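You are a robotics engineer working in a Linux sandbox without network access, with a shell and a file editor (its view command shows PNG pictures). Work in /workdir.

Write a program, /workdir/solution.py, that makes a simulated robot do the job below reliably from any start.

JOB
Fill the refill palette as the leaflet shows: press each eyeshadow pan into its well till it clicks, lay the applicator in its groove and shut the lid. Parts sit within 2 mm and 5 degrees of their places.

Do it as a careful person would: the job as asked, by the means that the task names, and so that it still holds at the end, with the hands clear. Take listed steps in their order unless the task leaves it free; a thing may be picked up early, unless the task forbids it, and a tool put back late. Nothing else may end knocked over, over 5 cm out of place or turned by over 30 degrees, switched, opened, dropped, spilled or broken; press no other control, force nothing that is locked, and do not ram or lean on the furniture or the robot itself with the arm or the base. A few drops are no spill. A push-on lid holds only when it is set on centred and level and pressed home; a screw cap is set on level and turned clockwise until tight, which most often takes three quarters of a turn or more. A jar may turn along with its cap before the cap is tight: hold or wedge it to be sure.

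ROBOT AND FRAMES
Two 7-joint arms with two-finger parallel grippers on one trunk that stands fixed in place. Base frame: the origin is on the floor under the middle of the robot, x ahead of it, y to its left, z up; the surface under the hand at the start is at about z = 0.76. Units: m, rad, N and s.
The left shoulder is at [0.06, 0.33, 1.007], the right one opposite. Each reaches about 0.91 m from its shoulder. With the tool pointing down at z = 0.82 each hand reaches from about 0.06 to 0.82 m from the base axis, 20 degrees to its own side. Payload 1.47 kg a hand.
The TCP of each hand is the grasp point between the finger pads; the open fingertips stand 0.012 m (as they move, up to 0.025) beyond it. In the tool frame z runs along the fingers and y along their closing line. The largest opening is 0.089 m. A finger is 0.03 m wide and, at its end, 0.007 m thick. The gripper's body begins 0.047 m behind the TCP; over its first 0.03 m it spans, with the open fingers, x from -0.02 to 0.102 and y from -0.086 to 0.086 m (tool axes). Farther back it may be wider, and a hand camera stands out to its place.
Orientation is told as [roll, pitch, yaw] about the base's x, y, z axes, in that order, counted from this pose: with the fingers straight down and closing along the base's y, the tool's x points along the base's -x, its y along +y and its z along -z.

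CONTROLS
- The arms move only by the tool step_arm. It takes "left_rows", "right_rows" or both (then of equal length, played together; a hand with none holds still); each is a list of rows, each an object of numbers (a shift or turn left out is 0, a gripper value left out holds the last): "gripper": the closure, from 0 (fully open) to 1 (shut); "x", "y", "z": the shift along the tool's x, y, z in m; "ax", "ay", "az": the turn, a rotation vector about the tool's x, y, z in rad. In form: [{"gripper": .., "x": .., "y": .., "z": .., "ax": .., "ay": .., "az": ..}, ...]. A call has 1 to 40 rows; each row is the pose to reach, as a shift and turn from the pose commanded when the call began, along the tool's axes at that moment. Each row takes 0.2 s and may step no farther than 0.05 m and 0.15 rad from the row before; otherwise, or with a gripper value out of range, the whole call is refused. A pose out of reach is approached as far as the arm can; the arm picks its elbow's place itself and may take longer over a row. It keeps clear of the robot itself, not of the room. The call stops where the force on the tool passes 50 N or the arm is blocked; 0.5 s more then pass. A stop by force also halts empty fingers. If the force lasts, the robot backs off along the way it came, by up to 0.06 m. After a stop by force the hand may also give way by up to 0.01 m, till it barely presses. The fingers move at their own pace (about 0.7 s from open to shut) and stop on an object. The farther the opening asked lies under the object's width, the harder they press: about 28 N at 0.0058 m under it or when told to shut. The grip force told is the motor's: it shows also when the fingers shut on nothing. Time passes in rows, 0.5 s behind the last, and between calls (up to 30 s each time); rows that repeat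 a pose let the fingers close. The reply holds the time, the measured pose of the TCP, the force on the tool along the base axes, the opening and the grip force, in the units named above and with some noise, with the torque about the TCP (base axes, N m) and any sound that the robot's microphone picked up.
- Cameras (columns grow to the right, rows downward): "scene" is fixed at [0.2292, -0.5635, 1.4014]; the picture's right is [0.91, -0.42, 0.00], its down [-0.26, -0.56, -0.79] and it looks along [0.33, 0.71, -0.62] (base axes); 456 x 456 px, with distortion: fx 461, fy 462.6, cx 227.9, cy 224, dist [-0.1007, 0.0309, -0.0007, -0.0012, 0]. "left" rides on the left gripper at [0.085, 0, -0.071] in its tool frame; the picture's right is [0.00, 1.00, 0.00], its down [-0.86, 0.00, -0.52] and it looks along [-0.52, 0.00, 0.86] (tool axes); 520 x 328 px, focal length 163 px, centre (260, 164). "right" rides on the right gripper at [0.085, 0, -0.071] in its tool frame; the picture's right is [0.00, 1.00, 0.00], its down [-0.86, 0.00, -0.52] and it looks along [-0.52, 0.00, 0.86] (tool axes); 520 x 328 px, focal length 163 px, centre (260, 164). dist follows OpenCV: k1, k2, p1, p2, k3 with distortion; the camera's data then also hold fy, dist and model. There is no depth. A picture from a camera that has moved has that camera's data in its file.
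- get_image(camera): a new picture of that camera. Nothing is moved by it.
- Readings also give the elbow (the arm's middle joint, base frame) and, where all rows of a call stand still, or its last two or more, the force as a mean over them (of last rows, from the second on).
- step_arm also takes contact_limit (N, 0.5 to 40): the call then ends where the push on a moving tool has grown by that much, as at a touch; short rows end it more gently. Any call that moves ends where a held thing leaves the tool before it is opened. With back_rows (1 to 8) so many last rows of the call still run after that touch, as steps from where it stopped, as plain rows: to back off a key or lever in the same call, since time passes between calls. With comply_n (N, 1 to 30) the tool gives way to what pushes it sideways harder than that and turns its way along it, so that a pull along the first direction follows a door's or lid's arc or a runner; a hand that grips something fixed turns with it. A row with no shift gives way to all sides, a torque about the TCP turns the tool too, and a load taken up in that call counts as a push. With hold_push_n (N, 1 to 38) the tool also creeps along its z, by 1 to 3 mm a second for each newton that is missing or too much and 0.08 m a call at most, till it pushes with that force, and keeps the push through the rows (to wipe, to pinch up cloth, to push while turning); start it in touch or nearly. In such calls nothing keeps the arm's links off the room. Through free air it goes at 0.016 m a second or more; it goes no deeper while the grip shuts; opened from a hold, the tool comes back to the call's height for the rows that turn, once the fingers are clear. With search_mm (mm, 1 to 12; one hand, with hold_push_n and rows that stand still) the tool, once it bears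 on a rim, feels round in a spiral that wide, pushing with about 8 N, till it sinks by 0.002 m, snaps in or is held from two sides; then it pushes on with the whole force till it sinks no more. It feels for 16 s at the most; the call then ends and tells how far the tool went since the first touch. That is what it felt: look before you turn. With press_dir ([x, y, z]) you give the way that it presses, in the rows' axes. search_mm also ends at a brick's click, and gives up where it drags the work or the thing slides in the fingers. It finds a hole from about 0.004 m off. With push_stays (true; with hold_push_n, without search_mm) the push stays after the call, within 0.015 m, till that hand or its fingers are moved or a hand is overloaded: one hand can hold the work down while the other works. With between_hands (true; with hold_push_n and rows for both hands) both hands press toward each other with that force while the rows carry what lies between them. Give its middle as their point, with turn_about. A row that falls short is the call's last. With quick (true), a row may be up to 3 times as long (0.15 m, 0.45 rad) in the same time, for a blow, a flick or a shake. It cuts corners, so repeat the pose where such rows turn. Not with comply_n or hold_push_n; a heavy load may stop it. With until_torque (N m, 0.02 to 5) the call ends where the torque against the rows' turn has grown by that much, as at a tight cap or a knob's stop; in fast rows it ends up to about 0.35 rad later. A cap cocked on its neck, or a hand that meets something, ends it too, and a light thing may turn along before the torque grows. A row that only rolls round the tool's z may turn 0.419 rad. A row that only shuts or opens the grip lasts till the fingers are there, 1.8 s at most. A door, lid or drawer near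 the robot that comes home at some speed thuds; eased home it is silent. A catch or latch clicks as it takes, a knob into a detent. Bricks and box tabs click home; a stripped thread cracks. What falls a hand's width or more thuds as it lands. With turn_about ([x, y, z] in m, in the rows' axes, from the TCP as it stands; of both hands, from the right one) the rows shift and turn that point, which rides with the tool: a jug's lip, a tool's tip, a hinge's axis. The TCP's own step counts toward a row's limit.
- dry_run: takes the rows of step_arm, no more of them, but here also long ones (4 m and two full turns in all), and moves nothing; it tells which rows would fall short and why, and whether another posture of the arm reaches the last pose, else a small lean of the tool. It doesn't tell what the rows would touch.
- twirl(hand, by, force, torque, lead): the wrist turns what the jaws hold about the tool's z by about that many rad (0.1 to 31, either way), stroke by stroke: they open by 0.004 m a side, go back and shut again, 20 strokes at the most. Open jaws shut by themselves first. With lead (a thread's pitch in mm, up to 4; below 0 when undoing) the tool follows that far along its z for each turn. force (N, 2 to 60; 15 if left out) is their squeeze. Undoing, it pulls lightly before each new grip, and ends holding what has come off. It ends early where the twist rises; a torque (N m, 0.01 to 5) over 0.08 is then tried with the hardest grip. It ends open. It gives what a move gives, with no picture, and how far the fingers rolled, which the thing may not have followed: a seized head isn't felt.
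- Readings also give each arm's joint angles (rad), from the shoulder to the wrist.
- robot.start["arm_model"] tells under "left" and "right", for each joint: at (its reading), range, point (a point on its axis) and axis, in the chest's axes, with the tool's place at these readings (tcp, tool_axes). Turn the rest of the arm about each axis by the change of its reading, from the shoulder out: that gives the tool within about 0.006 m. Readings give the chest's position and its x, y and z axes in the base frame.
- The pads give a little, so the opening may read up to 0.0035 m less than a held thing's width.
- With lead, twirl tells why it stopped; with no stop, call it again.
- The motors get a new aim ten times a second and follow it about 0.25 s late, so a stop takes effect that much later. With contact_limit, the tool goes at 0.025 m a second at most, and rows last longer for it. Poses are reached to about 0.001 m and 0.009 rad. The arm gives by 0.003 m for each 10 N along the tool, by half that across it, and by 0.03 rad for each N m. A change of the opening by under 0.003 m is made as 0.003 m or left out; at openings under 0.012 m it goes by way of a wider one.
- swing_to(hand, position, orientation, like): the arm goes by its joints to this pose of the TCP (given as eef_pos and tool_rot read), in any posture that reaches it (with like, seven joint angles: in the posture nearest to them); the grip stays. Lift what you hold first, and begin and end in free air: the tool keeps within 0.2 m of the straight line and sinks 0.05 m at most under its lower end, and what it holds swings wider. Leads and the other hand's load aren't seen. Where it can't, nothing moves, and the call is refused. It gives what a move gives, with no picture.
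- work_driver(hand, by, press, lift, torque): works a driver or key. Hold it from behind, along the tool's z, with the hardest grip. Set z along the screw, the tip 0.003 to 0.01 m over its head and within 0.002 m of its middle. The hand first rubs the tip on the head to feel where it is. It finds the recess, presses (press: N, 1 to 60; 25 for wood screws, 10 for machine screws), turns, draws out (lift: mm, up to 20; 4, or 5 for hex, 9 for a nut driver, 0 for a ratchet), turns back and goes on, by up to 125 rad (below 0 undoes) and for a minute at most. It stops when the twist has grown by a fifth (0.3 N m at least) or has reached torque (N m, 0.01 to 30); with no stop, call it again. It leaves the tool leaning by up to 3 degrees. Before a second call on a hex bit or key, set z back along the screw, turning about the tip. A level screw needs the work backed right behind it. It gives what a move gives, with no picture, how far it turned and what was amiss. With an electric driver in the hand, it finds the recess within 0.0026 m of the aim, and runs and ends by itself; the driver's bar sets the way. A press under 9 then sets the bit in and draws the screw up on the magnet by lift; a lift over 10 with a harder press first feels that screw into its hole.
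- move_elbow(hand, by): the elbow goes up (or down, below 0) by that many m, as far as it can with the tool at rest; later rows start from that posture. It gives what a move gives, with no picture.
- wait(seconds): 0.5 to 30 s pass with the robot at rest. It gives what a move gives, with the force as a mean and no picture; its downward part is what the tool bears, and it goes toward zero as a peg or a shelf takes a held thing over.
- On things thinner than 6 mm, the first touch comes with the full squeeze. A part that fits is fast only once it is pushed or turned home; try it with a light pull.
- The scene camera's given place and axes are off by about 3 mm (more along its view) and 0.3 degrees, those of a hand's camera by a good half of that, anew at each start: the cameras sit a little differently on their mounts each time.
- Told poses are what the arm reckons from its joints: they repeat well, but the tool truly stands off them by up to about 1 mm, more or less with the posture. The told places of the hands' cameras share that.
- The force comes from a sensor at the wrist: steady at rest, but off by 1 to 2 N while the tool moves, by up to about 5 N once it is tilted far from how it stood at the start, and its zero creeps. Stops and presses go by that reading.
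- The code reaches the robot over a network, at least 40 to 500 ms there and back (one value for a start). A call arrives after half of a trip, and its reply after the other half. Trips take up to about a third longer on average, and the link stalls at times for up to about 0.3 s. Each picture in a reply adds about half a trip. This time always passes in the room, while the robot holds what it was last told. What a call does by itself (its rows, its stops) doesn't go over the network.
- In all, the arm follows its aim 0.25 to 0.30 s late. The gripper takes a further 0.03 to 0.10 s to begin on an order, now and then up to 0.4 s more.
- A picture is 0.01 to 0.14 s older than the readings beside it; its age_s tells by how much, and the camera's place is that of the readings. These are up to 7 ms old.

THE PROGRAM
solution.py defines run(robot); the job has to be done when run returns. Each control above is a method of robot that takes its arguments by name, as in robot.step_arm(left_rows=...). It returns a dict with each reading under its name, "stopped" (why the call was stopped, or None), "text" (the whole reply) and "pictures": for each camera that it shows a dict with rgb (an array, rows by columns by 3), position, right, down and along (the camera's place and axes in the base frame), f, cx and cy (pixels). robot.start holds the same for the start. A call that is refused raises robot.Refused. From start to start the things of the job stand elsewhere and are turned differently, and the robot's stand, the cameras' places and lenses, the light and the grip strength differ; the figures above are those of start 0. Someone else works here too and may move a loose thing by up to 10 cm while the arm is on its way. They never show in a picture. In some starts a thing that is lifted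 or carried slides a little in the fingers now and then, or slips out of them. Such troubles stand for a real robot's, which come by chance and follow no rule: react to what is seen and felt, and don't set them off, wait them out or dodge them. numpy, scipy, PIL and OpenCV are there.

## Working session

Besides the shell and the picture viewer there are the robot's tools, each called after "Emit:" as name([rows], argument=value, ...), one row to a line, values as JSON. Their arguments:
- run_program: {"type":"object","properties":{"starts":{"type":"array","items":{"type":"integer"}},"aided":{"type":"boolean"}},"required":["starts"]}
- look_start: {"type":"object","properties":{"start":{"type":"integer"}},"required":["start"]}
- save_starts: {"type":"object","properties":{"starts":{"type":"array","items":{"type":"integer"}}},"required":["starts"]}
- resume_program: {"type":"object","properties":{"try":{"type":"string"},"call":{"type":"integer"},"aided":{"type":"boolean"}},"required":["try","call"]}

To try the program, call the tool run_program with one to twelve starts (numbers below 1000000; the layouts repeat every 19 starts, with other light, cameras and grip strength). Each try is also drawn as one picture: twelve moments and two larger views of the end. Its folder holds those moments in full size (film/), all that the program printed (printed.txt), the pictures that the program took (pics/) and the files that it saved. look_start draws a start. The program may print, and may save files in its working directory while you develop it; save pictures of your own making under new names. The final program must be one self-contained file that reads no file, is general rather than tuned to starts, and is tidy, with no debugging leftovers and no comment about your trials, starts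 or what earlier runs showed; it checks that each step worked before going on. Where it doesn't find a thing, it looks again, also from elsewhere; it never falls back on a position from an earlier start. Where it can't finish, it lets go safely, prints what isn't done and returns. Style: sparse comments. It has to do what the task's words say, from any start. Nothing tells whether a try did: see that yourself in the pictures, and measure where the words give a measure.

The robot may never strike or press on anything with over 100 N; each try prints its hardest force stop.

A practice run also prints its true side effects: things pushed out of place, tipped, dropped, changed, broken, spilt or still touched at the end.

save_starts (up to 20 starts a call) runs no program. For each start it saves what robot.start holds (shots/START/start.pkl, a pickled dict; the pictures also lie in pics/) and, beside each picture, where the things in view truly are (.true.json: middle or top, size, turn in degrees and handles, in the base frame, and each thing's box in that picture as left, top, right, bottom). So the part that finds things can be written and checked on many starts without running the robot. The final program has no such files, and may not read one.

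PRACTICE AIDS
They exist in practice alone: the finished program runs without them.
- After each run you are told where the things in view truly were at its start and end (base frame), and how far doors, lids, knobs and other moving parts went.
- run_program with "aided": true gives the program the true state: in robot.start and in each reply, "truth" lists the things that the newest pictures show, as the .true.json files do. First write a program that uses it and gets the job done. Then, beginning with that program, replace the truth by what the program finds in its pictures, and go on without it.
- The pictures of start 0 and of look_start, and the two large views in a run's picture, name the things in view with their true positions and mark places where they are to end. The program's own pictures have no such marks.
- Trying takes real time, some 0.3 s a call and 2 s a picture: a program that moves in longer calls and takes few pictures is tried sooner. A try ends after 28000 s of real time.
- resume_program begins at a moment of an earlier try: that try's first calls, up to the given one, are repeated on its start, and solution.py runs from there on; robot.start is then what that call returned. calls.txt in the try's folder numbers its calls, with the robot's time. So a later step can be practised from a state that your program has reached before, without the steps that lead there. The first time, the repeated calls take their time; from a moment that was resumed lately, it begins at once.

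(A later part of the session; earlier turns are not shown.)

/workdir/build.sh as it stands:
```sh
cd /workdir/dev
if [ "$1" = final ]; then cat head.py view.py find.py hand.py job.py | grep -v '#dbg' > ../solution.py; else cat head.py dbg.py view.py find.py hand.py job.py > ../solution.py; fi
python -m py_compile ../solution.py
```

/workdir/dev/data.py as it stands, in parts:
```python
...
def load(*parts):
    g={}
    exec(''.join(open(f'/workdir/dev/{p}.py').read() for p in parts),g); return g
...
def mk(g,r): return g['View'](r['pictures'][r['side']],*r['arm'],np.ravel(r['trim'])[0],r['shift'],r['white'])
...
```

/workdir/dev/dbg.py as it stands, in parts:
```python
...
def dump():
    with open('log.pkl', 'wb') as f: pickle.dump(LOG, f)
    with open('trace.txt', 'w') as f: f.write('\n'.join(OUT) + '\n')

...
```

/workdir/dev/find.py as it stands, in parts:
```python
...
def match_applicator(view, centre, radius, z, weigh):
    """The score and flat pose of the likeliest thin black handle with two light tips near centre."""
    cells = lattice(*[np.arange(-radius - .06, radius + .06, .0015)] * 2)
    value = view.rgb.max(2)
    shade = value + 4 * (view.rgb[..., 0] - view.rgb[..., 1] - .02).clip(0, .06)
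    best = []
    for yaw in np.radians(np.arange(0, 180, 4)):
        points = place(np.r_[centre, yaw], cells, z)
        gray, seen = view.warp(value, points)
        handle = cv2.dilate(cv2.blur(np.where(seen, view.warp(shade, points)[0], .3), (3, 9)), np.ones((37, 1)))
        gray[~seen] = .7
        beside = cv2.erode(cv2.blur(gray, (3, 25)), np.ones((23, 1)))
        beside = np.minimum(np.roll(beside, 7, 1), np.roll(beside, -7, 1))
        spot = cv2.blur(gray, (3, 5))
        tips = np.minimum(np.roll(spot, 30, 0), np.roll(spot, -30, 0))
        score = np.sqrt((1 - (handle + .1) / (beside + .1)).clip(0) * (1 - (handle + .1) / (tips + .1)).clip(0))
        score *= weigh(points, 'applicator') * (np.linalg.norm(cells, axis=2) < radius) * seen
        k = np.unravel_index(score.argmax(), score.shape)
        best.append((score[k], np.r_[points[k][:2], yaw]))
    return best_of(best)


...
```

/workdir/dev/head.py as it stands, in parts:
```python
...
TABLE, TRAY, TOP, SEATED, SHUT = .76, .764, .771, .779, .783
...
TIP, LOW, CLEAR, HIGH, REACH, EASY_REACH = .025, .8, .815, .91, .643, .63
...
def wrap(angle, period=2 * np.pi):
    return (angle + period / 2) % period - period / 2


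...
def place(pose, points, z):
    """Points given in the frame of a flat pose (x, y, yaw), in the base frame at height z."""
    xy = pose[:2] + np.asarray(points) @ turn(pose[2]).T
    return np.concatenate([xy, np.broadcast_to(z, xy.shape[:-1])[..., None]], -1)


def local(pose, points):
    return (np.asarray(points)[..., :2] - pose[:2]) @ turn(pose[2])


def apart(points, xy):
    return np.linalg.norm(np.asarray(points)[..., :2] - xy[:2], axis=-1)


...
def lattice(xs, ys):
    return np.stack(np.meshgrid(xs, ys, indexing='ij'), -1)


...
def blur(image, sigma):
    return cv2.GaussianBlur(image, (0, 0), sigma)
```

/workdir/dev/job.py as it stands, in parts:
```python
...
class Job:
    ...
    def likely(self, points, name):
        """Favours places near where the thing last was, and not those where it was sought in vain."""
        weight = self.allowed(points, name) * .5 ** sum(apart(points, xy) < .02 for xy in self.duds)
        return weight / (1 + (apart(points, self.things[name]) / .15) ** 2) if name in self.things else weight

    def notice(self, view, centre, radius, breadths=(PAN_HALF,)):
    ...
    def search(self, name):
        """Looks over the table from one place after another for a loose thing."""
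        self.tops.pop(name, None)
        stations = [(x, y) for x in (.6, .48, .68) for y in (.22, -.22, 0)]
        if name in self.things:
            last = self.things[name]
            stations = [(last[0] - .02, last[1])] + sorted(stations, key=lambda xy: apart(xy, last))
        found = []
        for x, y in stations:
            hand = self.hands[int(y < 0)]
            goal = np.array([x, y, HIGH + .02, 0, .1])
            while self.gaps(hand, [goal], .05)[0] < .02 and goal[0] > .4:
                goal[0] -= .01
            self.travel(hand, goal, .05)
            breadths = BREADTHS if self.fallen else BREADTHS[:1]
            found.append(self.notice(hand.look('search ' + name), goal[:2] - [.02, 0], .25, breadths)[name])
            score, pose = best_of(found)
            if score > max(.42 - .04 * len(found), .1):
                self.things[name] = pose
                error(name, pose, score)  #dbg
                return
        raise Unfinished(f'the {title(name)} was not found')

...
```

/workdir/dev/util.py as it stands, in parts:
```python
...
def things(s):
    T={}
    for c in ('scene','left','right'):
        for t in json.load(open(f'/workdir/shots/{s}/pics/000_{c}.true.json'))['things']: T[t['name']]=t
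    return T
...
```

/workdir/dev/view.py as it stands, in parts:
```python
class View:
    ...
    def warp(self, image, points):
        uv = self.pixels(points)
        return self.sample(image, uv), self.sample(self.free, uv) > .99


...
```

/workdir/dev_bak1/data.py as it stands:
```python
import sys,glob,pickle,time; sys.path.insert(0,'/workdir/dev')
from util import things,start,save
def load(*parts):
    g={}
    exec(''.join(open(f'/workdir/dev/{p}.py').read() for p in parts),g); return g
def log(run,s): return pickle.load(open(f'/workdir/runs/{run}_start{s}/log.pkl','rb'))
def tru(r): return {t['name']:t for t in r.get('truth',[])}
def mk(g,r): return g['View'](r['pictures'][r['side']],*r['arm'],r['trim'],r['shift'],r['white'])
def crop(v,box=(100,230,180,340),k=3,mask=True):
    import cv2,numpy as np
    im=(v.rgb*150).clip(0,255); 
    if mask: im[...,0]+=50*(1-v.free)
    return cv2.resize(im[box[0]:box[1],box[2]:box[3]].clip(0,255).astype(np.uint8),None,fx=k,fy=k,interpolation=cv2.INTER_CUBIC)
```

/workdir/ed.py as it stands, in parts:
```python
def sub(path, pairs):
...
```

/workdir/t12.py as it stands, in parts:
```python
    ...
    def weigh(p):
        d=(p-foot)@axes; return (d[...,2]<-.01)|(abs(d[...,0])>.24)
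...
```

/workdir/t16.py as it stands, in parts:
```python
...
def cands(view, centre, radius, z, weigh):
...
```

```bash
cd /workdir && for f in t15.py t16.py t17.py t18.py un.sh ed.py show.py; do echo "## $f"; cat $f; done; ls runs | tail -12
```

```text
## t15.py
import sys; sys.path.insert(0,'dev')
from data import *
import re,os
out=[]
for d in sorted(glob.glob('runs/*')):
    run=int(d[5:8]); s=int(d.split('start')[1])
    if run<16 or run in(22,23,25,26) or not os.path.exists(d+'/log.pkl'): continue
    L=pickle.load(open(d+'/log.pkl','rb'))
    t=things(s%19).get('eyeshadow applicator'); lifted=False; n=0; seen=set()
    for k,(tag,r) in enumerate(L):
        if 'shift' not in r or 'leaflet' not in r: continue
        tt=tru(r).get('eyeshadow applicator')
        if tag=='gripped applicator': lifted=True; t=None
        if tt: t=tt
        close=tag=='above applicator' or tag=='hover' and lifted and r['load'] is None and 'applicator' not in r['filled']
        if not(tag=='survey' or close or tag.startswith('search') and (lifted or tag=='search applicator' or n<2)): continue
        if t is None:
            if tag!='hover': continue
            pal=r['pal']; c,sn=np.cos(pal[2]),np.sin(pal[2]); tq=dict(centre=[pal[0]+.042*sn,pal[1]-.042*c,.77],yaw=np.degrees(pal[2]))
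        else: tq=t
        key=(tag,tuple(np.round(r['arm'][0],2)),tuple(np.round(r['arm'][1][0],1)))
        if key in seen: continue
        seen.add(key); n+=tag.startswith('search')
        q={a:r[a] for a in('pictures','side','arm','trim','shift','white','pal')}
        q['leaflet']=next(x['leaflet'] for _,x in L if x['leaflet'] is not None); q['pal']=r['pal'] if r['pal'] is not None else next(x['pal'] for _,x in L[5:])
        if tag=='survey': q['pal']=L[5][1]['pal']
        out.append((d[5:],k,tag,lifted,tq,q))
pickle.dump(out,open('v/appl2.pkl','wb'))
import collections; print(collections.Counter(o[2].split()[0] for o in out))
## t16.py
import sys; sys.path.insert(0,'dev')
from data import *
from multiprocessing import Pool
G=load('head','view','find','hand','job')
globals().update({k:v for k,v in G.items() if not k.startswith('__') and k not in('log',)})
A=pickle.load(open('v/appl2.pkl','rb'))
def cands(view, centre, radius, z, weigh):
    cells = lattice(*[np.arange(-radius - .06, radius + .06, .0015)] * 2)
    value = view.rgb.max(2)
    shade = value + 4 * (view.rgb[..., 0] - view.rgb[..., 1] - .02).clip(0, .06)
    best = []
    for yaw in np.radians(np.arange(0, 180, 4)):
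        points = place(np.r_[centre, yaw], cells, z)
        gray, seen = view.warp(value, points)
        handle = cv2.dilate(cv2.blur(np.where(seen, view.warp(shade, points)[0], .3), (3, 9)), np.ones((37, 1)))
        gray[~seen] = .7
        beside = cv2.erode(cv2.blur(gray, (3, 25)), np.ones((23, 1)))
        beside = np.minimum(np.roll(beside, 7, 1), np.roll(beside, -7, 1))
        spot = cv2.blur(gray, (3, 5))
        tips = np.minimum(np.roll(spot, 30, 0), np.roll(spot, -30, 0))
        score = np.sqrt((1 - (handle + .1) / (beside + .1)).clip(0) * (1 - (handle + .1) / (tips + .1)).clip(0))
        score *= weigh(points, 'applicator') * (np.linalg.norm(cells, axis=2) < radius) * seen
        k = np.unravel_index(score.argmax(), score.shape)
        best.append((score[k], np.r_[points[k][:2], yaw]))
    return best
def one(o):
    d,k,tag,lifted,t,r=o; v=mk(G,r); cv2.setNumThreads(1)
    J=Job.__new__(Job); J.leaflet=r['leaflet']; J.palette=r['pal']; J.lifted={'applicator'} if lifted else set()
    p,R,_=r['arm']; tip=p+TIP*R[:,2]
    if tag=='survey': a=(np.array([.6,1.2*v.p[1]]),.28,TRAY+.011)
    elif tag.startswith('search'): a=(tip[:2]-[.02,0],.25,TRAY+.011)
    else: a=(tip[:2],.05 if tag!='hover' else .015,TRAY+.011 if tag!='hover' else TOP-.0004)
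    return a[2],cands(v,*a,J.allowed)
if __name__=='__main__':
    with Pool(2) as P: C=P.map(one,A)
    pickle.dump(C,open('v/cands.pkl','wb'))
## t17.py
import sys; sys.path.insert(0,'dev')
from data import *
G=load('head','view','find','hand')
globals().update({k:v for k,v in G.items() if not k.startswith('__') and k not in('log',)})
A=pickle.load(open('v/appl2.pkl','rb')); C=pickle.load(open('v/cands.pkl','rb'))
rows=[]
for n,((d,k,tag,lifted,t,r),(z,c)) in enumerate(zip(A,C)):
    v=mk(G,r); done=[]
    for s,p in sorted(c,key=lambda m:-m[0])[:12]:
        if s<.12: break
        q=fit_applicator(v,p,z)
        if any(apart(q,o)<.004 and abs(wrap(q[2]-o[2],np.pi))<.05 for o in done): continue
        done.append(q)
        e=local(q,t['centre']); da=abs(wrap(np.degrees(q[2])-t['yaw'],180))
        lab=1 if abs(e[0])<.014 and abs(e[1])<.014 and da<8 else 0 if np.hypot(*e)>.04 else -1
        if local(q,v.p)[0]<0: q[2]+=np.pi
        rgb,seen=v.warp(v.rgb,place(q,lattice(np.arange(-120,121)*.0005,np.arange(-28,29)*.0005),z+.002))
        rows.append((n,d,k,tag,s,lab,rgb,seen,np.linalg.norm(np.r_[q[:2],z]-v.p)))
pickle.dump(rows,open('v/strips.pkl','wb'))
def tile(R,name,n=26):
    ims=[]
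    for r in R:
        im=np.ascontiguousarray((r[6][::-1]*160).clip(0,255).astype(np.uint8)); im[...,0][~r[7][::-1]]=90
        cv2.putText(im,f'{r[1][1:3]}:{r[1][9:]}:{r[2]}',(0,8),0,.3,(0,255,255)); cv2.putText(im,f'{r[4]:.2f}',(0,236),0,.35,(0,255,255)); ims.append(im)
    while len(ims)%n: ims.append(ims[0]*0)
    save(name,np.vstack([np.hstack(ims[i:i+n]) for i in range(0,len(ims),n)]))
pos={}
for r in rows:
    if r[5]==1 and r[0] not in pos: pos[r[0]]=r
pos=sorted(pos.values(),key=lambda r:r[4]); neg=sorted([r for r in rows if r[5]==0],key=lambda r:-r[4])
print(len(pos),len(neg)); print(np.round([r[4] for r in pos][::6],2)); print(np.round([r[4] for r in neg][:200:8],2))
tile(pos[:52]+neg[:156:2],'a')
## t18.py
import sys; sys.path.insert(0,'dev')
from data import *
import cv2
rows=pickle.load(open('v/strips.pkl','rb'))
def rate(rgb,seen,pc=25,far=20):
    value=cv2.GaussianBlur(rgb.max(2),(0,0),1.5)*seen
    whole=seen[:,20:37].all(1)
    core=np.where(whole,value[:,21:36].min(1),1)+.1
    beside=np.minimum(value[:,28-far:18].max(1),value[:,39:29+far].max(1))+.1
    thin=np.percentile(1-core[50:191]/beside[50:191],pc)
    tips=[value[k-9:k+9,24:33].mean()+.1 for k in (29,211) if whole[k]]
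    ends=1-np.median(core[50:191])/min(tips,default=.1)
    return np.sqrt(max(thin,0)*max(ends,0))*(.7+.15*len(tips)),thin,ends
for pc,far in((10,20),(25,20),(35,20),(25,24),(15,24),(25,16)):
    S=[(rate(r[6],r[7],pc,far),r) for r in rows]
    pos={}
    for s,r in S:
        if r[5]==1 and s[0]>=pos.get(r[0],[[0]])[0][0]: pos[r[0]]=s,r
    pos=sorted(pos.values(),key=lambda m:m[0][0]); neg=sorted([m for m in S if m[1][5]==0],key=lambda m:-m[0][0])
    print(pc,far); 
    for tag in('survey','search','above','hover'):
        p=[m[0][0] for m in pos if m[1][3].startswith(tag)]; q=[m[0][0] for m in neg if m[1][3].startswith(tag)]
        print('  ',tag,np.round(p[:7],2),'med',np.round(np.median(p),2),'| neg',np.round(q[:6],2))
    if (pc,far)==(25,20): R=[(*r[:4],s[0],*r[5:]) for s,r in pos[:52]+neg[:52]]
exec(open('t17.py').read().split("pickle.dump(rows")[1].split('\n',1)[1].split('pos={}')[0])
tile(R,'a')
## un.sh
for d in "$@"; do echo "#### $d: $(tail -1 $d/printed.txt | cut -c1-100)"; grep -E "^==|PRESS|LOST|DUD|SLIDE|SETDOWN|HOME|LIES|LID|MISSED|FELT|search|thud|pop|RIM|ROLL|SUNK|out of reach" $d/trace.txt | sed -E "s/^ +[lr] t.*(search_mm|thud|pop|out of reach).*/<\1>/; s/<search_mm>/@/; s/PRESS [a-z]+ (.)[a-z]+ /\1/; s/ \['snap'\]//; s/ *look ([0-9]+) search [a-z]+ side.*/ s\1/; s/== (..).*/|\1/; s/ None//; s/(FELT|RIM|LOST|DUD|MISSED|HOME) [a-z]+/\1/; s/LID (0\.....)[0-9]*/\1/" | paste -sd' ' | tr -s ' ' | cut -c1-1200; done
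## ed.py
def sub(path, pairs):
    s=open(path).read()
    for a,b in pairs:
        if isinstance(a,tuple):
            i=s.index(a[0]); j=s.index(a[1],i); s=s[:i]+b+s[j:]
        else:
            assert s.count(a)==1,(path,s.count(a),a)
            s=s.replace(a,b)
    open(path,'w').write(s)
## show.py
import sys; sys.path.insert(0,'dev')
from data import *
import cv2
G=load('head','view','find','hand')
ims=[]
for a in sys.argv[1:]:
    run,s,k,*z=a.split(':'); r=log(run,int(s))[int(k)][1]; v=mk(G,r)
    im=crop(v,(20,280,130,390),2,False) if not z else cv2.resize(crop(v,(0,328,0,520),1,False),(824,520))[:,152:672]
    im=np.ascontiguousarray(im); cv2.putText(im,a,(5,15),0,.5,(255,255,0)); ims.append(im)
while len(ims)%3 and len(ims)>3: ims.append(ims[0]*0)
save('a',np.vstack([np.hstack(ims[i:i+3]) for i in range(0,len(ims),3)]))
024_start56
025_start55
026_start42
027_start67
027_start68
027_start69
027_start70
027_start71
027_start72
027_start73
027_start74
027_start75
```

```bash
cd /workdir && cat dev/data.py && python - <<'E'
import sys; sys.path.insert(0,'dev')
from data import *
for s in range(19):
    T=things(s); a=T['eyeshadow applicator']; P=np.array([t['centre'][:2] for n,t in T.items() if 'eyeshadow pan' in n])
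    d=np.sort(np.linalg.norm(P-a['centre'][:2],axis=1))
    others=[(n,np.round(np.linalg.norm(np.array(t['centre'][:2])-a['centre'][:2]),2)) for n,t in T.items() if 'centre' in t and 'eyeshadow' not in n and 'refill' not in n]
    print(s,np.round(a['centre'],3),round(a['yaw']),np.round(d[:3],3),np.round(T['refill palette']['centre'][:2],2),others)
E
```

```text
import numpy as np,sys,glob,pickle,time; sys.path.insert(0,'/workdir/dev')
from util import things,start,save
def load(*parts):
    g={}
    exec(''.join(open(f'/workdir/dev/{p}.py').read() for p in parts),g); return g
def log(run,s): return pickle.load(open(f'/workdir/runs/{run}_start{s}/log.pkl','rb'))
def tru(r): return {t['name']:t for t in r.get('truth',[])}
def mk(g,r): return g['View'](r['pictures'][r['side']],*r['arm'],np.ravel(r['trim'])[0],r['shift'],r['white'])
def crop(v,box=(100,230,180,340),k=3,mask=True):
    import cv2,numpy as np
    im=(v.rgb*150).clip(0,255); 
    if mask: im[...,0]+=50*(1-v.free)
    return cv2.resize(im[box[0]:box[1],box[2]:box[3]].clip(0,255).astype(np.uint8),None,fx=k,fy=k,interpolation=cv2.INTER_CUBIC)
0 [0.535 0.297 0.775] -72 [0.055 0.055 0.1  ] [0.51 0.1 ] [('stopwatch lanyard', np.float64(0.59))]
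1 [0.584 0.262 0.775] -86 [0.055 0.055 0.099] [0.56 0.04] [('little powder bowl', np.float64(0.25))]
2 [0.521 0.269 0.775] -95 [0.054 0.055 0.1  ] [0.52 0.04] [('stopwatch lanyard', np.float64(0.61)), ('knotted lanyard hank', np.float64(0.6))]
3 [0.575 0.185 0.775] -98 [0.055 0.055 0.1  ] [ 0.63 -0.06] [('little powder bowl', np.float64(0.23)), ('knotted lanyard hank', np.float64(0.62))]
4 [0.654 0.277 0.775] -88 [0.055 0.055 0.1  ] [0.7  0.06] [('little powder bowl', np.float64(0.24))]
5 [0.641 0.261 0.775] -95 [0.055 0.056 0.1  ] [ 0.65 -0.01] [('little powder bowl', np.float64(0.2)), ('stopwatch lanyard', np.float64(0.65))]
6 [0.644 0.229 0.775] -99 [0.054 0.055 0.099] [0.64 0.01] [('little powder bowl', np.float64(0.23)), ('stopwatch lanyard', np.float64(0.62))]
7 [0.634 0.159 0.775] -67 [0.055 0.055 0.1  ] [ 0.63 -0.08] [('stopwatch lanyard', np.float64(0.6)), ('whistle', np.float64(0.63))]
8 [0.561 0.105 0.775] -77 [0.054 0.055 0.1  ] [ 0.59 -0.08] [('stopwatch lanyard', np.float64(0.59))]
9 [0.619 0.274 0.775] -105 [0.055 0.055 0.101] [0.61 0.02] [('stopwatch lanyard', np.float64(0.61))]
10 [0.643 0.147 0.775] -85 [0.055 0.055 0.099] [ 0.6  -0.08] [('little powder bowl', np.float64(0.26)), ('makeup sponge', np.float64(0.3))]
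11 [0.571 0.205 0.775] -70 [0.055 0.055 0.1  ] [ 0.6  -0.02] [('stopwatch lanyard', np.float64(0.59))]
12 [0.61  0.204 0.775] -80 [0.054 0.055 0.1  ] [ 0.64 -0.01] [('stopwatch lanyard', np.float64(0.66)), ('little powder bowl', np.float64(0.26))]
13 [0.527 0.222 0.775] -83 [0.055 0.055 0.1  ] [ 0.52 -0.01] [('knotted lanyard hank', np.float64(0.61)), ('leaflet', np.float64(0.43)), ('stopwatch lanyard', np.float64(0.61))]
14 [0.588 0.175 0.775] -84 [0.055 0.055 0.101] [ 0.64 -0.06] [('little powder bowl', np.float64(0.24)), ('makeup sponge', np.float64(0.28)), ('sponge dish', np.float64(0.28))]
15 [0.544 0.206 0.775] -97 [0.055 0.055 0.1  ] [ 0.55 -0.06] [('stopwatch lanyard', np.float64(0.65))]
16 [0.578 0.205 0.775] -62 [0.055 0.055 0.101] [ 0.57 -0.02] [('stopwatch lanyard', np.float64(0.59)), ('knotted lanyard hank', np.float64(0.59))]
17 [0.525 0.264 0.775] -76 [0.055 0.055 0.1  ] [0.55 0.06] [('stopwatch lanyard', np.float64(0.6))]
18 [0.531 0.266 0.775] -93 [0.054 0.055 0.099] [0.51 0.05] [('stopwatch lanyard', np.float64(0.61))]
```

```bash
cd /workdir && ls runs/027_start69 runs/027_start69/pics | head -30; ls runs/*.png 2>/dev/null | tail -3; grep -E "applicator" runs/027_start69/trace.txt | head -40
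```

```text
runs/027_start69:
calls.txt
film
film.png
log.pkl
pics
printed.txt
solution.py
trace.txt

runs/027_start69/pics:
000_left.json
000_left.png
000_right.json
000_right.png
000_scene.json
000_scene.png
010_left.json
010_left.png
011_right.json
011_right.png
015_left.json
015_left.png
016_right.json
016_right.png
020_left.json
020_left.png
024_right.json
024_right.png
030_left.json
  found applicator [ 609.2 -410.1   72. ] err None 0.54961413
== applicator
  look 50 above applicator side -3.3
  found applicator [ 632.1 -438.6   68.7] err None 0.41
  look 51 above applicator side -3.3
  found applicator [ 647.4 -450.    51.9] err None 0.12
  DUD applicator
  look 52 search applicator side -3.3
  look 53 search applicator side -3.3
  look 54 search applicator side -3.3
  look 55 search applicator side -3.3
  found applicator [ 611.8 -415.    76. ] err None 0.41358685
  look 56 above applicator side -3.3
  found applicator [ 620.8 -463.4   88.6] err None 0.21
  DUD applicator
  look 57 search applicator side -3.3
  look 58 search applicator side -3.3
  look 59 search applicator side -3.3
  look 60 search applicator side -3.3
  found applicator [ 652.2 -440.4   12. ] err None 0.29782325
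  look 61 above applicator side -3.3
  found applicator [ 689.5 -464.4   45.9] err None 0.36
  look 62 above applicator side -3.3
  found applicator [ 659.6 -454.3  174.1] err None 0.39
  look 63 above applicator side -3.3
  found applicator [ 674.5 -427.   156. ] err None 0.45
  look 64 above applicator side -3.3
  found applicator [ 660.5 -450.4  100. ] err None 0.45
  look 65 above applicator side -3.3
  found applicator [ 666.1 -456.8  176. ] err None 0.41
  look 66 above applicator side -3.3
  found applicator [ 669.9 -481.7  177.8] err None 0.42
  look 67 above applicator side -3.3
  found applicator [ 688.2 -465.2   47.9] err None 0.54
  look 68 above applicator side -3.3
  found applicator [ 660.1 -454.8  174.8] err None 0.39
  look 69 above applicator side -3.3
  found applicator [ 674.4 -427.7  156.6] err None 0.44
  look 70 above applicator side -3.3
  found applicator [ 660.5 -450.1  100. ] err None 0.42
```

View /workdir/runs/027_start69/pics/000_scene.png

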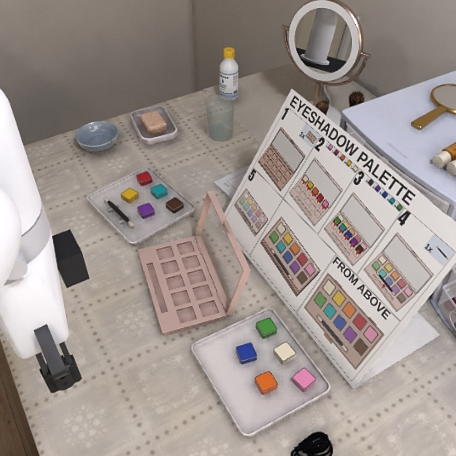

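```bash
cd /workdir && python t17.py && python -c "
from PIL import Image; print(Image.open('v/a.png').size)"
```

```text
171 1735
[0.13 0.26 0.31 0.33 0.34 0.36 0.39 0.42 0.45 0.48 0.51 0.52 0.53 0.53
 0.54 0.55 0.55 0.56 0.57 0.57 0.58 0.59 0.59 0.59 0.6  0.61 0.61 0.62
 0.64]
[0.57 0.53 0.51 0.49 0.48 0.47 0.45 0.44 0.44 0.43 0.42 0.41 0.4  0.4
 0.39 0.38 0.38 0.38 0.37 0.37 0.36 0.36 0.35 0.35 0.34]
(1482, 1205)
```

View /workdir/v/a.png

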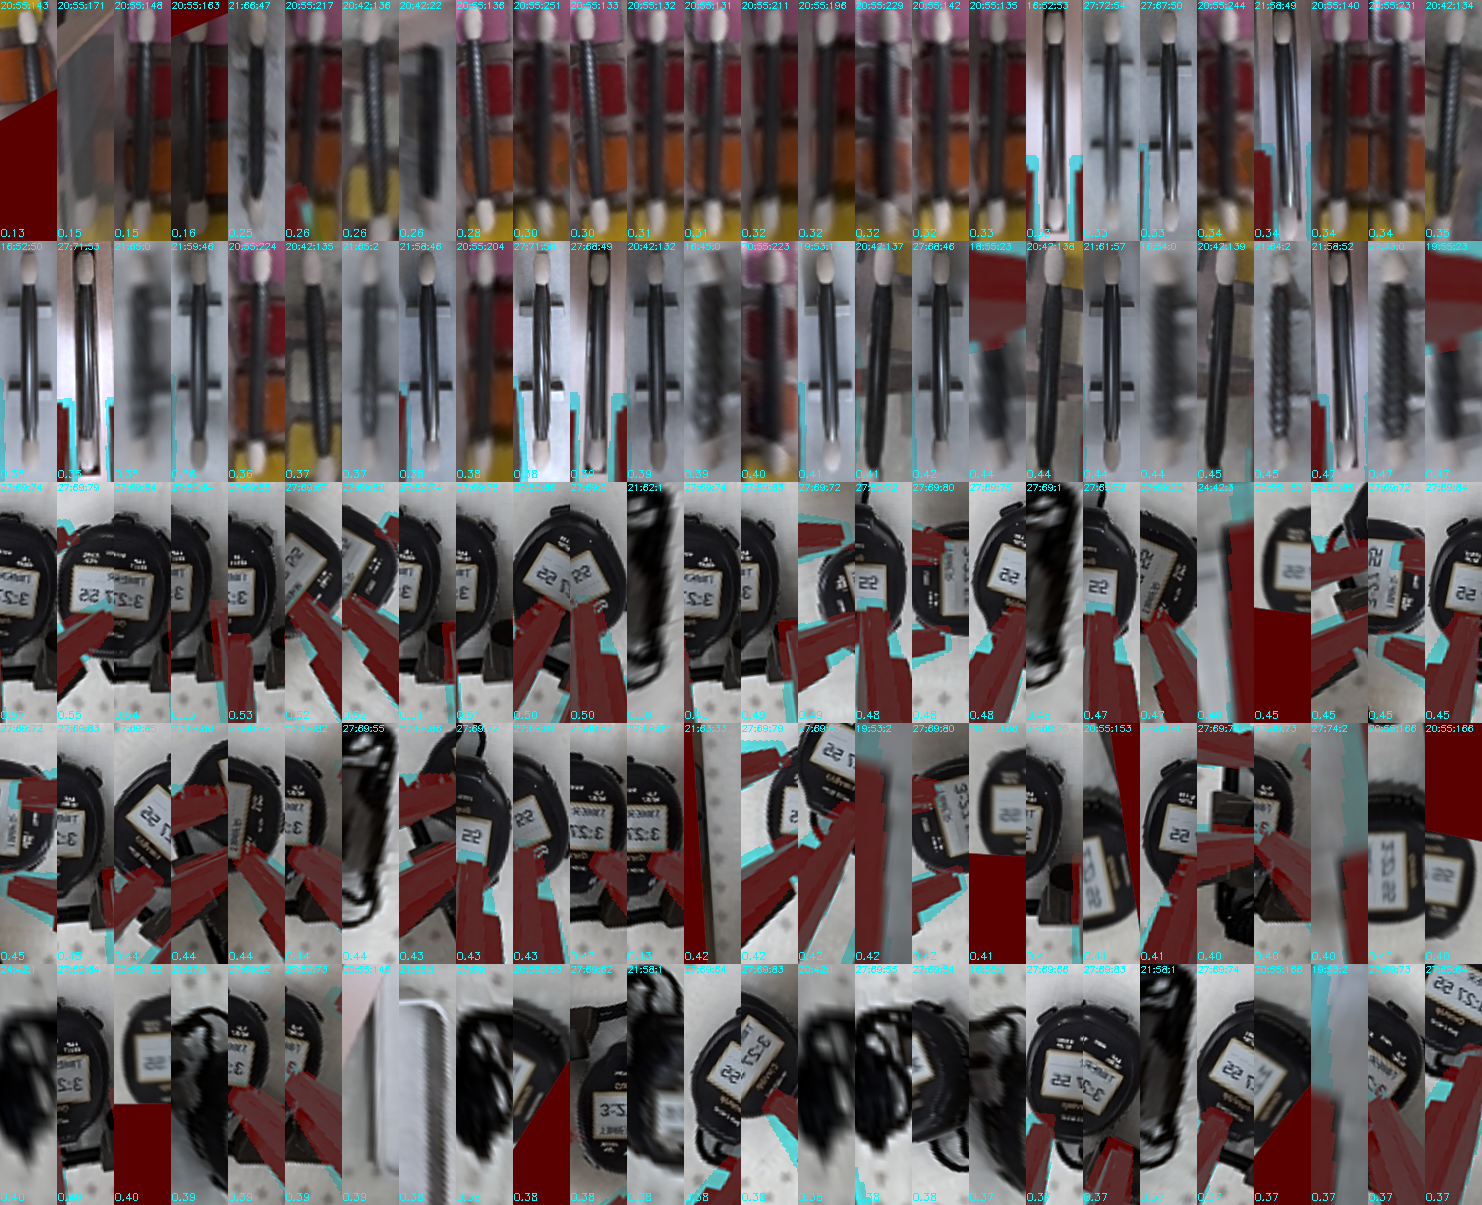

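```bash
cd /workdir && cat > t19.py <<'E'
import sys; sys.path.insert(0,'dev')
from data import *
from multiprocessing import Pool
G=load('head','view','find','hand','job')
globals().update({k:v for k,v in G.items() if not k.startswith('__') and k not in('log',)})
A=pickle.load(open('v/appl2.pkl','rb')); C=pickle.load(open('v/cands.pkl','rb'))
rows=[]
for n,((d,k,tag,lifted,t,r),(z,c)) in enumerate(zip(A,C)):
    v=mk(G,r)
    for s,p in c:
        if s<.1: continue
        e=local(p,t['centre']); da=abs(wrap(np.degrees(p[2])-t['yaw'],180))
        lab=1 if abs(e[0])<.014 and abs(e[1])<.014 and da<8 else 0 if np.hypot(*e)>.04 else -1
        g,seen=v.warp(v.rgb.max(2),place(p,lattice(np.arange(-50,51)*.0015,np.arange(-20,21)*.0015),z))
        rows.append((n,d,k,tag,s,lab,g,seen))
pickle.dump(rows,open('v/strips2.pkl','wb'))
E
python t19.py && cat > t20.py <<'E'
import numpy as np,pickle
rows=pickle.load(open('v/strips2.pkl','rb'))
for thr,a,b,L,k in((1,5,6,1,0),(.3,6,14,30,6),(.25,6,14,30,8),(.25,5,18,45,8),(.2,5,18,45,15),(.25,5,18,45,15),(.3,6,18,45,10),(.3,5,12,45,10)):
    pos={};neg={}
    for n,d,kk,tag,s,lab,g,seen in rows:
        if lab<0: continue
        B=((g<thr)&seen)[50-L:51+L]; m=np.r_[B[:,20-b:21-a].ravel(),B[:,20+a:21+b].ravel()].mean()
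        mid=seen[25:76,20].mean()
        sc=s/(1+(k*m)**2)*(mid if k else 1)
        D=pos if lab else neg
        if sc>D.get(n,[0])[0]: D[n]=sc,tag,d,kk
    print(thr,a,b,L,k)
    for tag in('survey','search','above','hover'):
        p=sorted(m[0] for m in pos.values() if m[1].startswith(tag)); q=sorted((m[0] for m in neg.values() if m[1].startswith(tag)),reverse=True)
        print('  ',tag,np.round(p[:7],2),'med',np.round(np.median(p),2),'| neg',np.round(q[:6],2))
E
python t20.py
```

```text
1 5 6 1 0
   survey [0.35 0.37 0.39 0.44 0.45 0.47 0.48] med 0.55 | neg [0.55 0.51 0.48 0.47 0.46 0.42]
   search [0.11 0.15 0.15 0.16 0.25 0.26 0.26] med 0.36 | neg [0.48 0.45 0.45 0.44 0.39 0.38]
   above [0.33 0.33 0.35 0.36 0.38 0.38 0.39] med 0.57 | neg [0.57 0.55 0.54 0.54 0.53 0.53]
   hover [0.33 0.34 0.35 0.39 0.47 0.52 0.53] med 0.57 | neg []
0.3 6 14 30 6
   survey [0.35 0.37 0.39 0.44 0.45 0.47 0.48] med 0.55 | neg [0.38 0.34 0.32 0.32 0.31 0.31]
   search [0.01 0.07 0.1  0.15 0.21 0.21 0.23] med 0.32 | neg [0.39 0.37 0.37 0.36 0.35 0.35]
   above [0.33 0.33 0.35 0.36 0.38 0.38 0.39] med 0.57 | neg [0.28 0.26 0.25 0.21 0.21 0.21]
   hover [0.33 0.34 0.35 0.39 0.47 0.52 0.53] med 0.57 | neg []
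0.25 6 14 30 8
   survey [0.35 0.37 0.39 0.44 0.45 0.47 0.48] med 0.55 | neg [0.38 0.34 0.32 0.32 0.31 0.31]
   search [0.02 0.11 0.14 0.15 0.22 0.25 0.26] med 0.34 | neg [0.39 0.37 0.37 0.36 0.35 0.35]
   above [0.33 0.33 0.35 0.36 0.38 0.38 0.39] med 0.57 | neg [0.28 0.26 0.25 0.2  0.19 0.19]
   hover [0.33 0.34 0.35 0.39 0.47 0.52 0.53] med 0.57 | neg []
0.25 5 18 45 8
   survey [0.35 0.37 0.39 0.44 0.45 0.47 0.48] med 0.55 | neg [0.38 0.34 0.32 0.32 0.31 0.31]
   search [0.03 0.1  0.13 0.15 0.22 0.25 0.26] med 0.34 | neg [0.39 0.37 0.37 0.36 0.35 0.35]
   above [0.33 0.33 0.35 0.36 0.38 0.38 0.39] med 0.57 | neg [0.28 0.26 0.25 0.23 0.21 0.21]
   hover [0.33 0.34 0.35 0.39 0.46 0.52 0.53] med 0.56 | neg []
0.2 5 18 45 15
   survey [0.35 0.37 0.39 0.44 0.45 0.47 0.48] med 0.55 | neg [0.38 0.34 0.32 0.32 0.31 0.31]
   search [0.03 0.11 0.13 0.15 0.22 0.25 0.26] med 0.34 | neg [0.39 0.37 0.37 0.36 0.35 0.35]
   above [0.33 0.33 0.35 0.36 0.38 0.38 0.39] med 0.57 | neg [0.28 0.26 0.25 0.2  0.19 0.16]
   hover [0.33 0.34 0.35 0.39 0.47 0.52 0.53] med 0.56 | neg []
0.25 5 18 45 15
   survey [0.35 0.37 0.39 0.44 0.45 0.47 0.48] med 0.55 | neg [0.38 0.34 0.32 0.32 0.31 0.31]
   search [0.01 0.07 0.1  0.13 0.21 0.25 0.25] med 0.33 | neg [0.39 0.37 0.37 0.36 0.35 0.35]
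   above [0.33 0.33 0.35 0.36 0.38 0.38 0.39] med 0.57 | neg [0.28 0.26 0.25 0.2  0.19 0.15]
   hover [0.32 0.34 0.34 0.39 0.46 0.52 0.52] med 0.56 | neg []
0.3 6 18 45 10
   survey [0.35 0.37 0.39 0.44 0.45 0.47 0.48] med 0.54 | neg [0.38 0.34 0.32 0.32 0.31 0.31]
   search [0.01 0.05 0.1  0.11 0.2  0.21 0.21] med 0.32 | neg [0.39 0.37 0.37 0.36 0.35 0.35]
   above [0.33 0.33 0.35 0.36 0.38 0.38 0.39] med 0.57 | neg [0.28 0.26 0.25 0.19 0.19 0.19]
   hover [0.32 0.34 0.34 0.38 0.45 0.51 0.52] med 0.56 | neg []
0.3 5 12 45 10
   survey [0.35 0.37 0.39 0.44 0.45 0.47 0.48] med 0.54 | neg [0.38 0.34 0.32 0.32 0.31 0.31]
   search [0.01 0.04 0.08 0.13 0.17 0.17 0.17] med 0.3 | neg [0.39 0.37 0.37 0.36 0.35 0.35]
   above [0.33 0.33 0.35 0.36 0.38 0.38 0.38] med 0.57 | neg [0.28 0.26 0.25 0.2  0.2  0.19]
   hover [0.33 0.34 0.35 0.39 0.47 0.52 0.53] med 0.57 | neg []
```

```bash
cd /workdir && cp -r dev dev_bak5 && python - <<'E'
from ed import sub
sub('dev/find.py',[
("""        gray[~seen] = .7
        beside = cv2.erode(""","""        gray[~seen] = .7
        black = (gray < .22).astype(np.float32)
        clutter = (37 * cv2.blur(black, (37, 91)) - 9 * cv2.blur(black, (9, 91))) / 28
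        beside = cv2.erode("""),
("""        score *= weigh(points, 'applicator') * (np.linalg.norm(cells, axis=2) < radius) * seen
""","""        score *= cv2.blur(seen.astype(np.float32), (1, 51)) / (1 + (12 * clutter) ** 2)
        score *= weigh(points, 'applicator') * (np.linalg.norm(cells, axis=2) < radius)
"""),
('''"""The score and flat pose of the likeliest thin black handle with two light tips near centre."""''','''"""The score and flat pose of the likeliest lone, thin black handle with two light tips near centre."""'''),
])
sub('dev/job.py',[
("""        return weight / (1 + (apart(points, self.things[name]) / .15) ** 2) if name in self.things else weight
""","""        spread = .15 * 2 ** max(len(self.duds) - 1, 0)
        return weight / (1 + (apart(points, self.things[name]) / spread) ** 2) if name in self.things else weight
"""),
("""            if score > max(.42 - .04 * len(found), .1):
""","""            if score > max(.42 - .04 * len(found), .1) and len(found) >= min(3 * len(self.duds) - 3, len(stations)):
"""),
])
E
cat > t21.py <<'E'
import sys; sys.path.insert(0,'dev')
from data import *
from multiprocessing import Pool
G=load('head','view','find','hand','job')
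globals().update({k:v for k,v in G.items() if not k.startswith('__') and k not in('log',)})
A=pickle.load(open('v/appl2.pkl','rb'))
def one(o):
    d,k,tag,lifted,t,r=o; v=mk(G,r); cv2.setNumThreads(1)
    J=Job.__new__(Job); J.leaflet=r['leaflet']; J.palette=r['pal']; J.lifted={'applicator'} if lifted else set()
    p,R,_=r['arm']; tip=p+TIP*R[:,2]
    if tag=='survey': a=(np.array([.6,1.2*v.p[1]]),.28,TRAY+.011)
    elif tag.startswith('search'): a=(tip[:2]-[.02,0],.25,TRAY+.011)
    else: a=(tip[:2],.05 if tag!='hover' else .015,TRAY+.011 if tag!='hover' else TOP-.0004)
    s,p=match_applicator(v,*a,J.allowed)
    e=local(p,t['centre']); da=abs(wrap(np.degrees(p[2])-t['yaw'],180))
    lab=1 if abs(e[0])<.014 and abs(e[1])<.014 and da<8 else 0 if np.hypot(*e)>.04 else -1
    return d,k,tag,s,lab,p,apart(t['centre'],a[0])<a[1]
if __name__=='__main__':
    with Pool(2) as P: C=P.map(one,A)
    pickle.dump(C,open('v/res21.pkl','wb'))
    for tag in('survey','search','above','hover'):
        p=sorted(m[3] for m in C if m[2].startswith(tag) and m[4]==1); q=sorted(((round(m[3],2),m[0],m[1],m[4],int(m[6])) for m in C if m[2].startswith(tag) and m[4]!=1),reverse=True)
        print(tag,len(p),np.round(p[:7],2),'med',np.round(np.median(p),2),'| neg',len(q),[(float(a),*b) for a,*b in q[:8]])
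    by={}
    for m in C:
        if m[2]=='survey': by.setdefault(m[0],[]).append(m)
    print('survey margin',sorted(round(float(max([m[3] for m in v if m[4]==1]+[0])-max([m[3] for m in v if m[4]==0]+[0])),2) for v in by.values()))
E
time python t21.py
```

```text
survey 71 [0.35 0.37 0.39 0.44 0.45 0.47 0.48] med 0.55 | neg 69 [(0.3400000035762787, '021_start58', 1, 0, 0), (0.30000001192092896, '027_start72', 1, 0, 0), (0.30000001192092896, '021_start62', 1, 0, 0), (0.30000001192092896, '021_start57', 3, 0, 0), (0.28999999165534973, '027_start69', 1, 0, 0), (0.28999999165534973, '027_start67', 1, 0, 0), (0.28999999165534973, '021_start65', 3, 0, 0), (0.2800000011920929, '024_start56', 1, 0, 0)]
search 31 [0.29 0.31 0.31 0.31 0.32 0.32 0.32] med 0.39 | neg 52 [(0.38999998569488525, '020_start55', 146, 0, 1), (0.3700000047683716, '020_start55', 131, 0, 1), (0.3499999940395355, '021_start63', 33, 0, 0), (0.3400000035762787, '020_start55', 136, 0, 1), (0.3400000035762787, '020_start55', 133, 0, 1), (0.33000001311302185, '021_start66', 47, 0, 0), (0.33000001311302185, '020_start55', 251, 0, 1), (0.3199999928474426, '016_start56', 33, 0, 0)]
above 34 [0.33 0.33 0.35 0.36 0.38 0.38 0.39] med 0.57 | neg 39 [(0.4099999964237213, '019_start53', 137, -1, 1), (0.2800000011920929, '020_start55', 235, 0, 0), (0.25999999046325684, '020_start55', 250, 0, 0), (0.25, '020_start55', 236, 0, 0), (0.20000000298023224, '020_start55', 203, 0, 0), (0.1899999976158142, '020_start55', 230, 0, 0), (0.18000000715255737, '027_start69', 80, 0, 0), (0.18000000715255737, '027_start69', 67, 0, 0)]
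hover 23 [0.33 0.34 0.35 0.39 0.46 0.52 0.53] med 0.56 | neg 0 []
survey margin [0.22, 0.22, 0.24, 0.25, 0.26, 0.27, 0.27, 0.27, 0.27, 0.28, 0.29, 0.29, 0.29, 0.29, 0.29, 0.3, 0.3, 0.31, 0.31, 0.31, 0.31, 0.31, 0.31, 0.32, 0.33, 0.33, 0.33, 0.33, 0.34, 0.35, 0.35, 0.35, 0.37, 0.39, 0.42]
real	3m47.097s
user	6m42.099s
sys	0m0.744s
```

```bash
cd /workdir && cat dev/x5.py dev/x3.py && sh build.sh
```

```text
_init, _attempt = Job.__init__, Job.attempt
def init(self, robot):
    if 'arm_model' not in robot.start:
        print('no arm model', list(robot.start)[:30])
    _init(self, robot)
def _work(self):
    self.filled = list(PLACES)[:NFILLED]
    name = list(PLACES)[NFILLED]
    self.lifted.add(name)
    self.survey()
    for n in self.filled: self.things.pop(n, None)
    self.tops.pop(name)
    self.first = True
    self.fill(name)
    if name == 'applicator': self.shut_lid()
def attempt(self, name):
    if self.first: self.fallen, self.first = True, False
    return _attempt(self, name)
Job.__init__, Job.work, Job.attempt = init, _work, attempt


KINDS = ['flip', 'side', 'edge', 'wells', 'fling', 'blind', 'rim', 'wells', 'fling', 'behind']
_press, _lay, _fill_done = Job.press_in, Job.lay_in, set()
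def mishap(self, hand, name):
    if name in _fill_done: return
    _fill_done.add(name)
    seed = int(abs(hand.robot.start['left_eef_pos'][0]) * 1e4)
    rng = np.random.default_rng(seed + len(_fill_done))
    kind = KINDS[(seed + len(_fill_done)) % len(KINDS)] if name in WELLS else ['edge', 'wells', 'fling', 'rim'][seed % 4]
    note('  MISHAP', kind)
    if kind in ('flip', 'side', 'blind'):
        self.set_down(hand, name, kind != 'side')
        if kind == 'side': hand.tip_over(TABLE + .008); hand.rise(CLEAR)
        if kind == 'blind':
            self.rimless, self.fallen = np.inf, True
            return True
    else:
        goal = self.seat(hand, name, LOW)
        if kind == 'edge': goal[:2] = place(self.palette, (rng.uniform(-.08, .08), -.056 - rng.uniform(.001, .012)), 0)[:2]
        if kind == 'wells': goal[:2] = place(self.palette, (rng.uniform(-.08, .08), rng.uniform(-.04, .03)), 0)[:2]
        if kind == 'behind':
            xy = place(self.palette, (rng.uniform(-.1, .1), .056 + rng.uniform(.055, .075)), 0)[:2]
            goals = [np.r_[xy, LOW, self.palette[2] + np.pi / 2, -.6]]
            if self.gaps(hand, goals, .03)[0] > .005 and hand.stretch(goals[0]) < .63: goal = goals[0]
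        if kind in ('rim', 'fling'):
            t = TRUE[hand.side + ' refill tray']
            goal = hand.pose.copy(); goal[2] = LOW if kind == 'rim' else .84
            goal[:2] = t['centre'][0] - .08 - rng.uniform(0, .012), t['centre'][1] + rng.uniform(-.05, .05)
        if name not in WELLS and kind == 'wells': goal[:2] = place(self.palette, (rng.uniform(-.05, .05), rng.uniform(-.04, 0)), 0)[:2]; goal[3] += rng.uniform(-.3, .3)
        hand.rise(goal[2])
        self.travel(hand, goal)
        hand.load = None
        if kind == 'fling':
            way = np.linspace(goal, goal + [-.03, -.06 * hand.sign, 0, .3, -.6], 6)
            hand.play([hand.eased(p) for p in way], [0, 0, .04, .04, .04, .04])
        else: hand.let_go()
    raise Dropped(hand.pose[:2])
Job.press_in = lambda self, hand, name, *a: not mishap(self, hand, name) and _press(self, hand, name, *a)
Job.lay_in = lambda self, hand, name, *a: not mishap(self, hand, name) and _lay(self, hand, name, *a)
```

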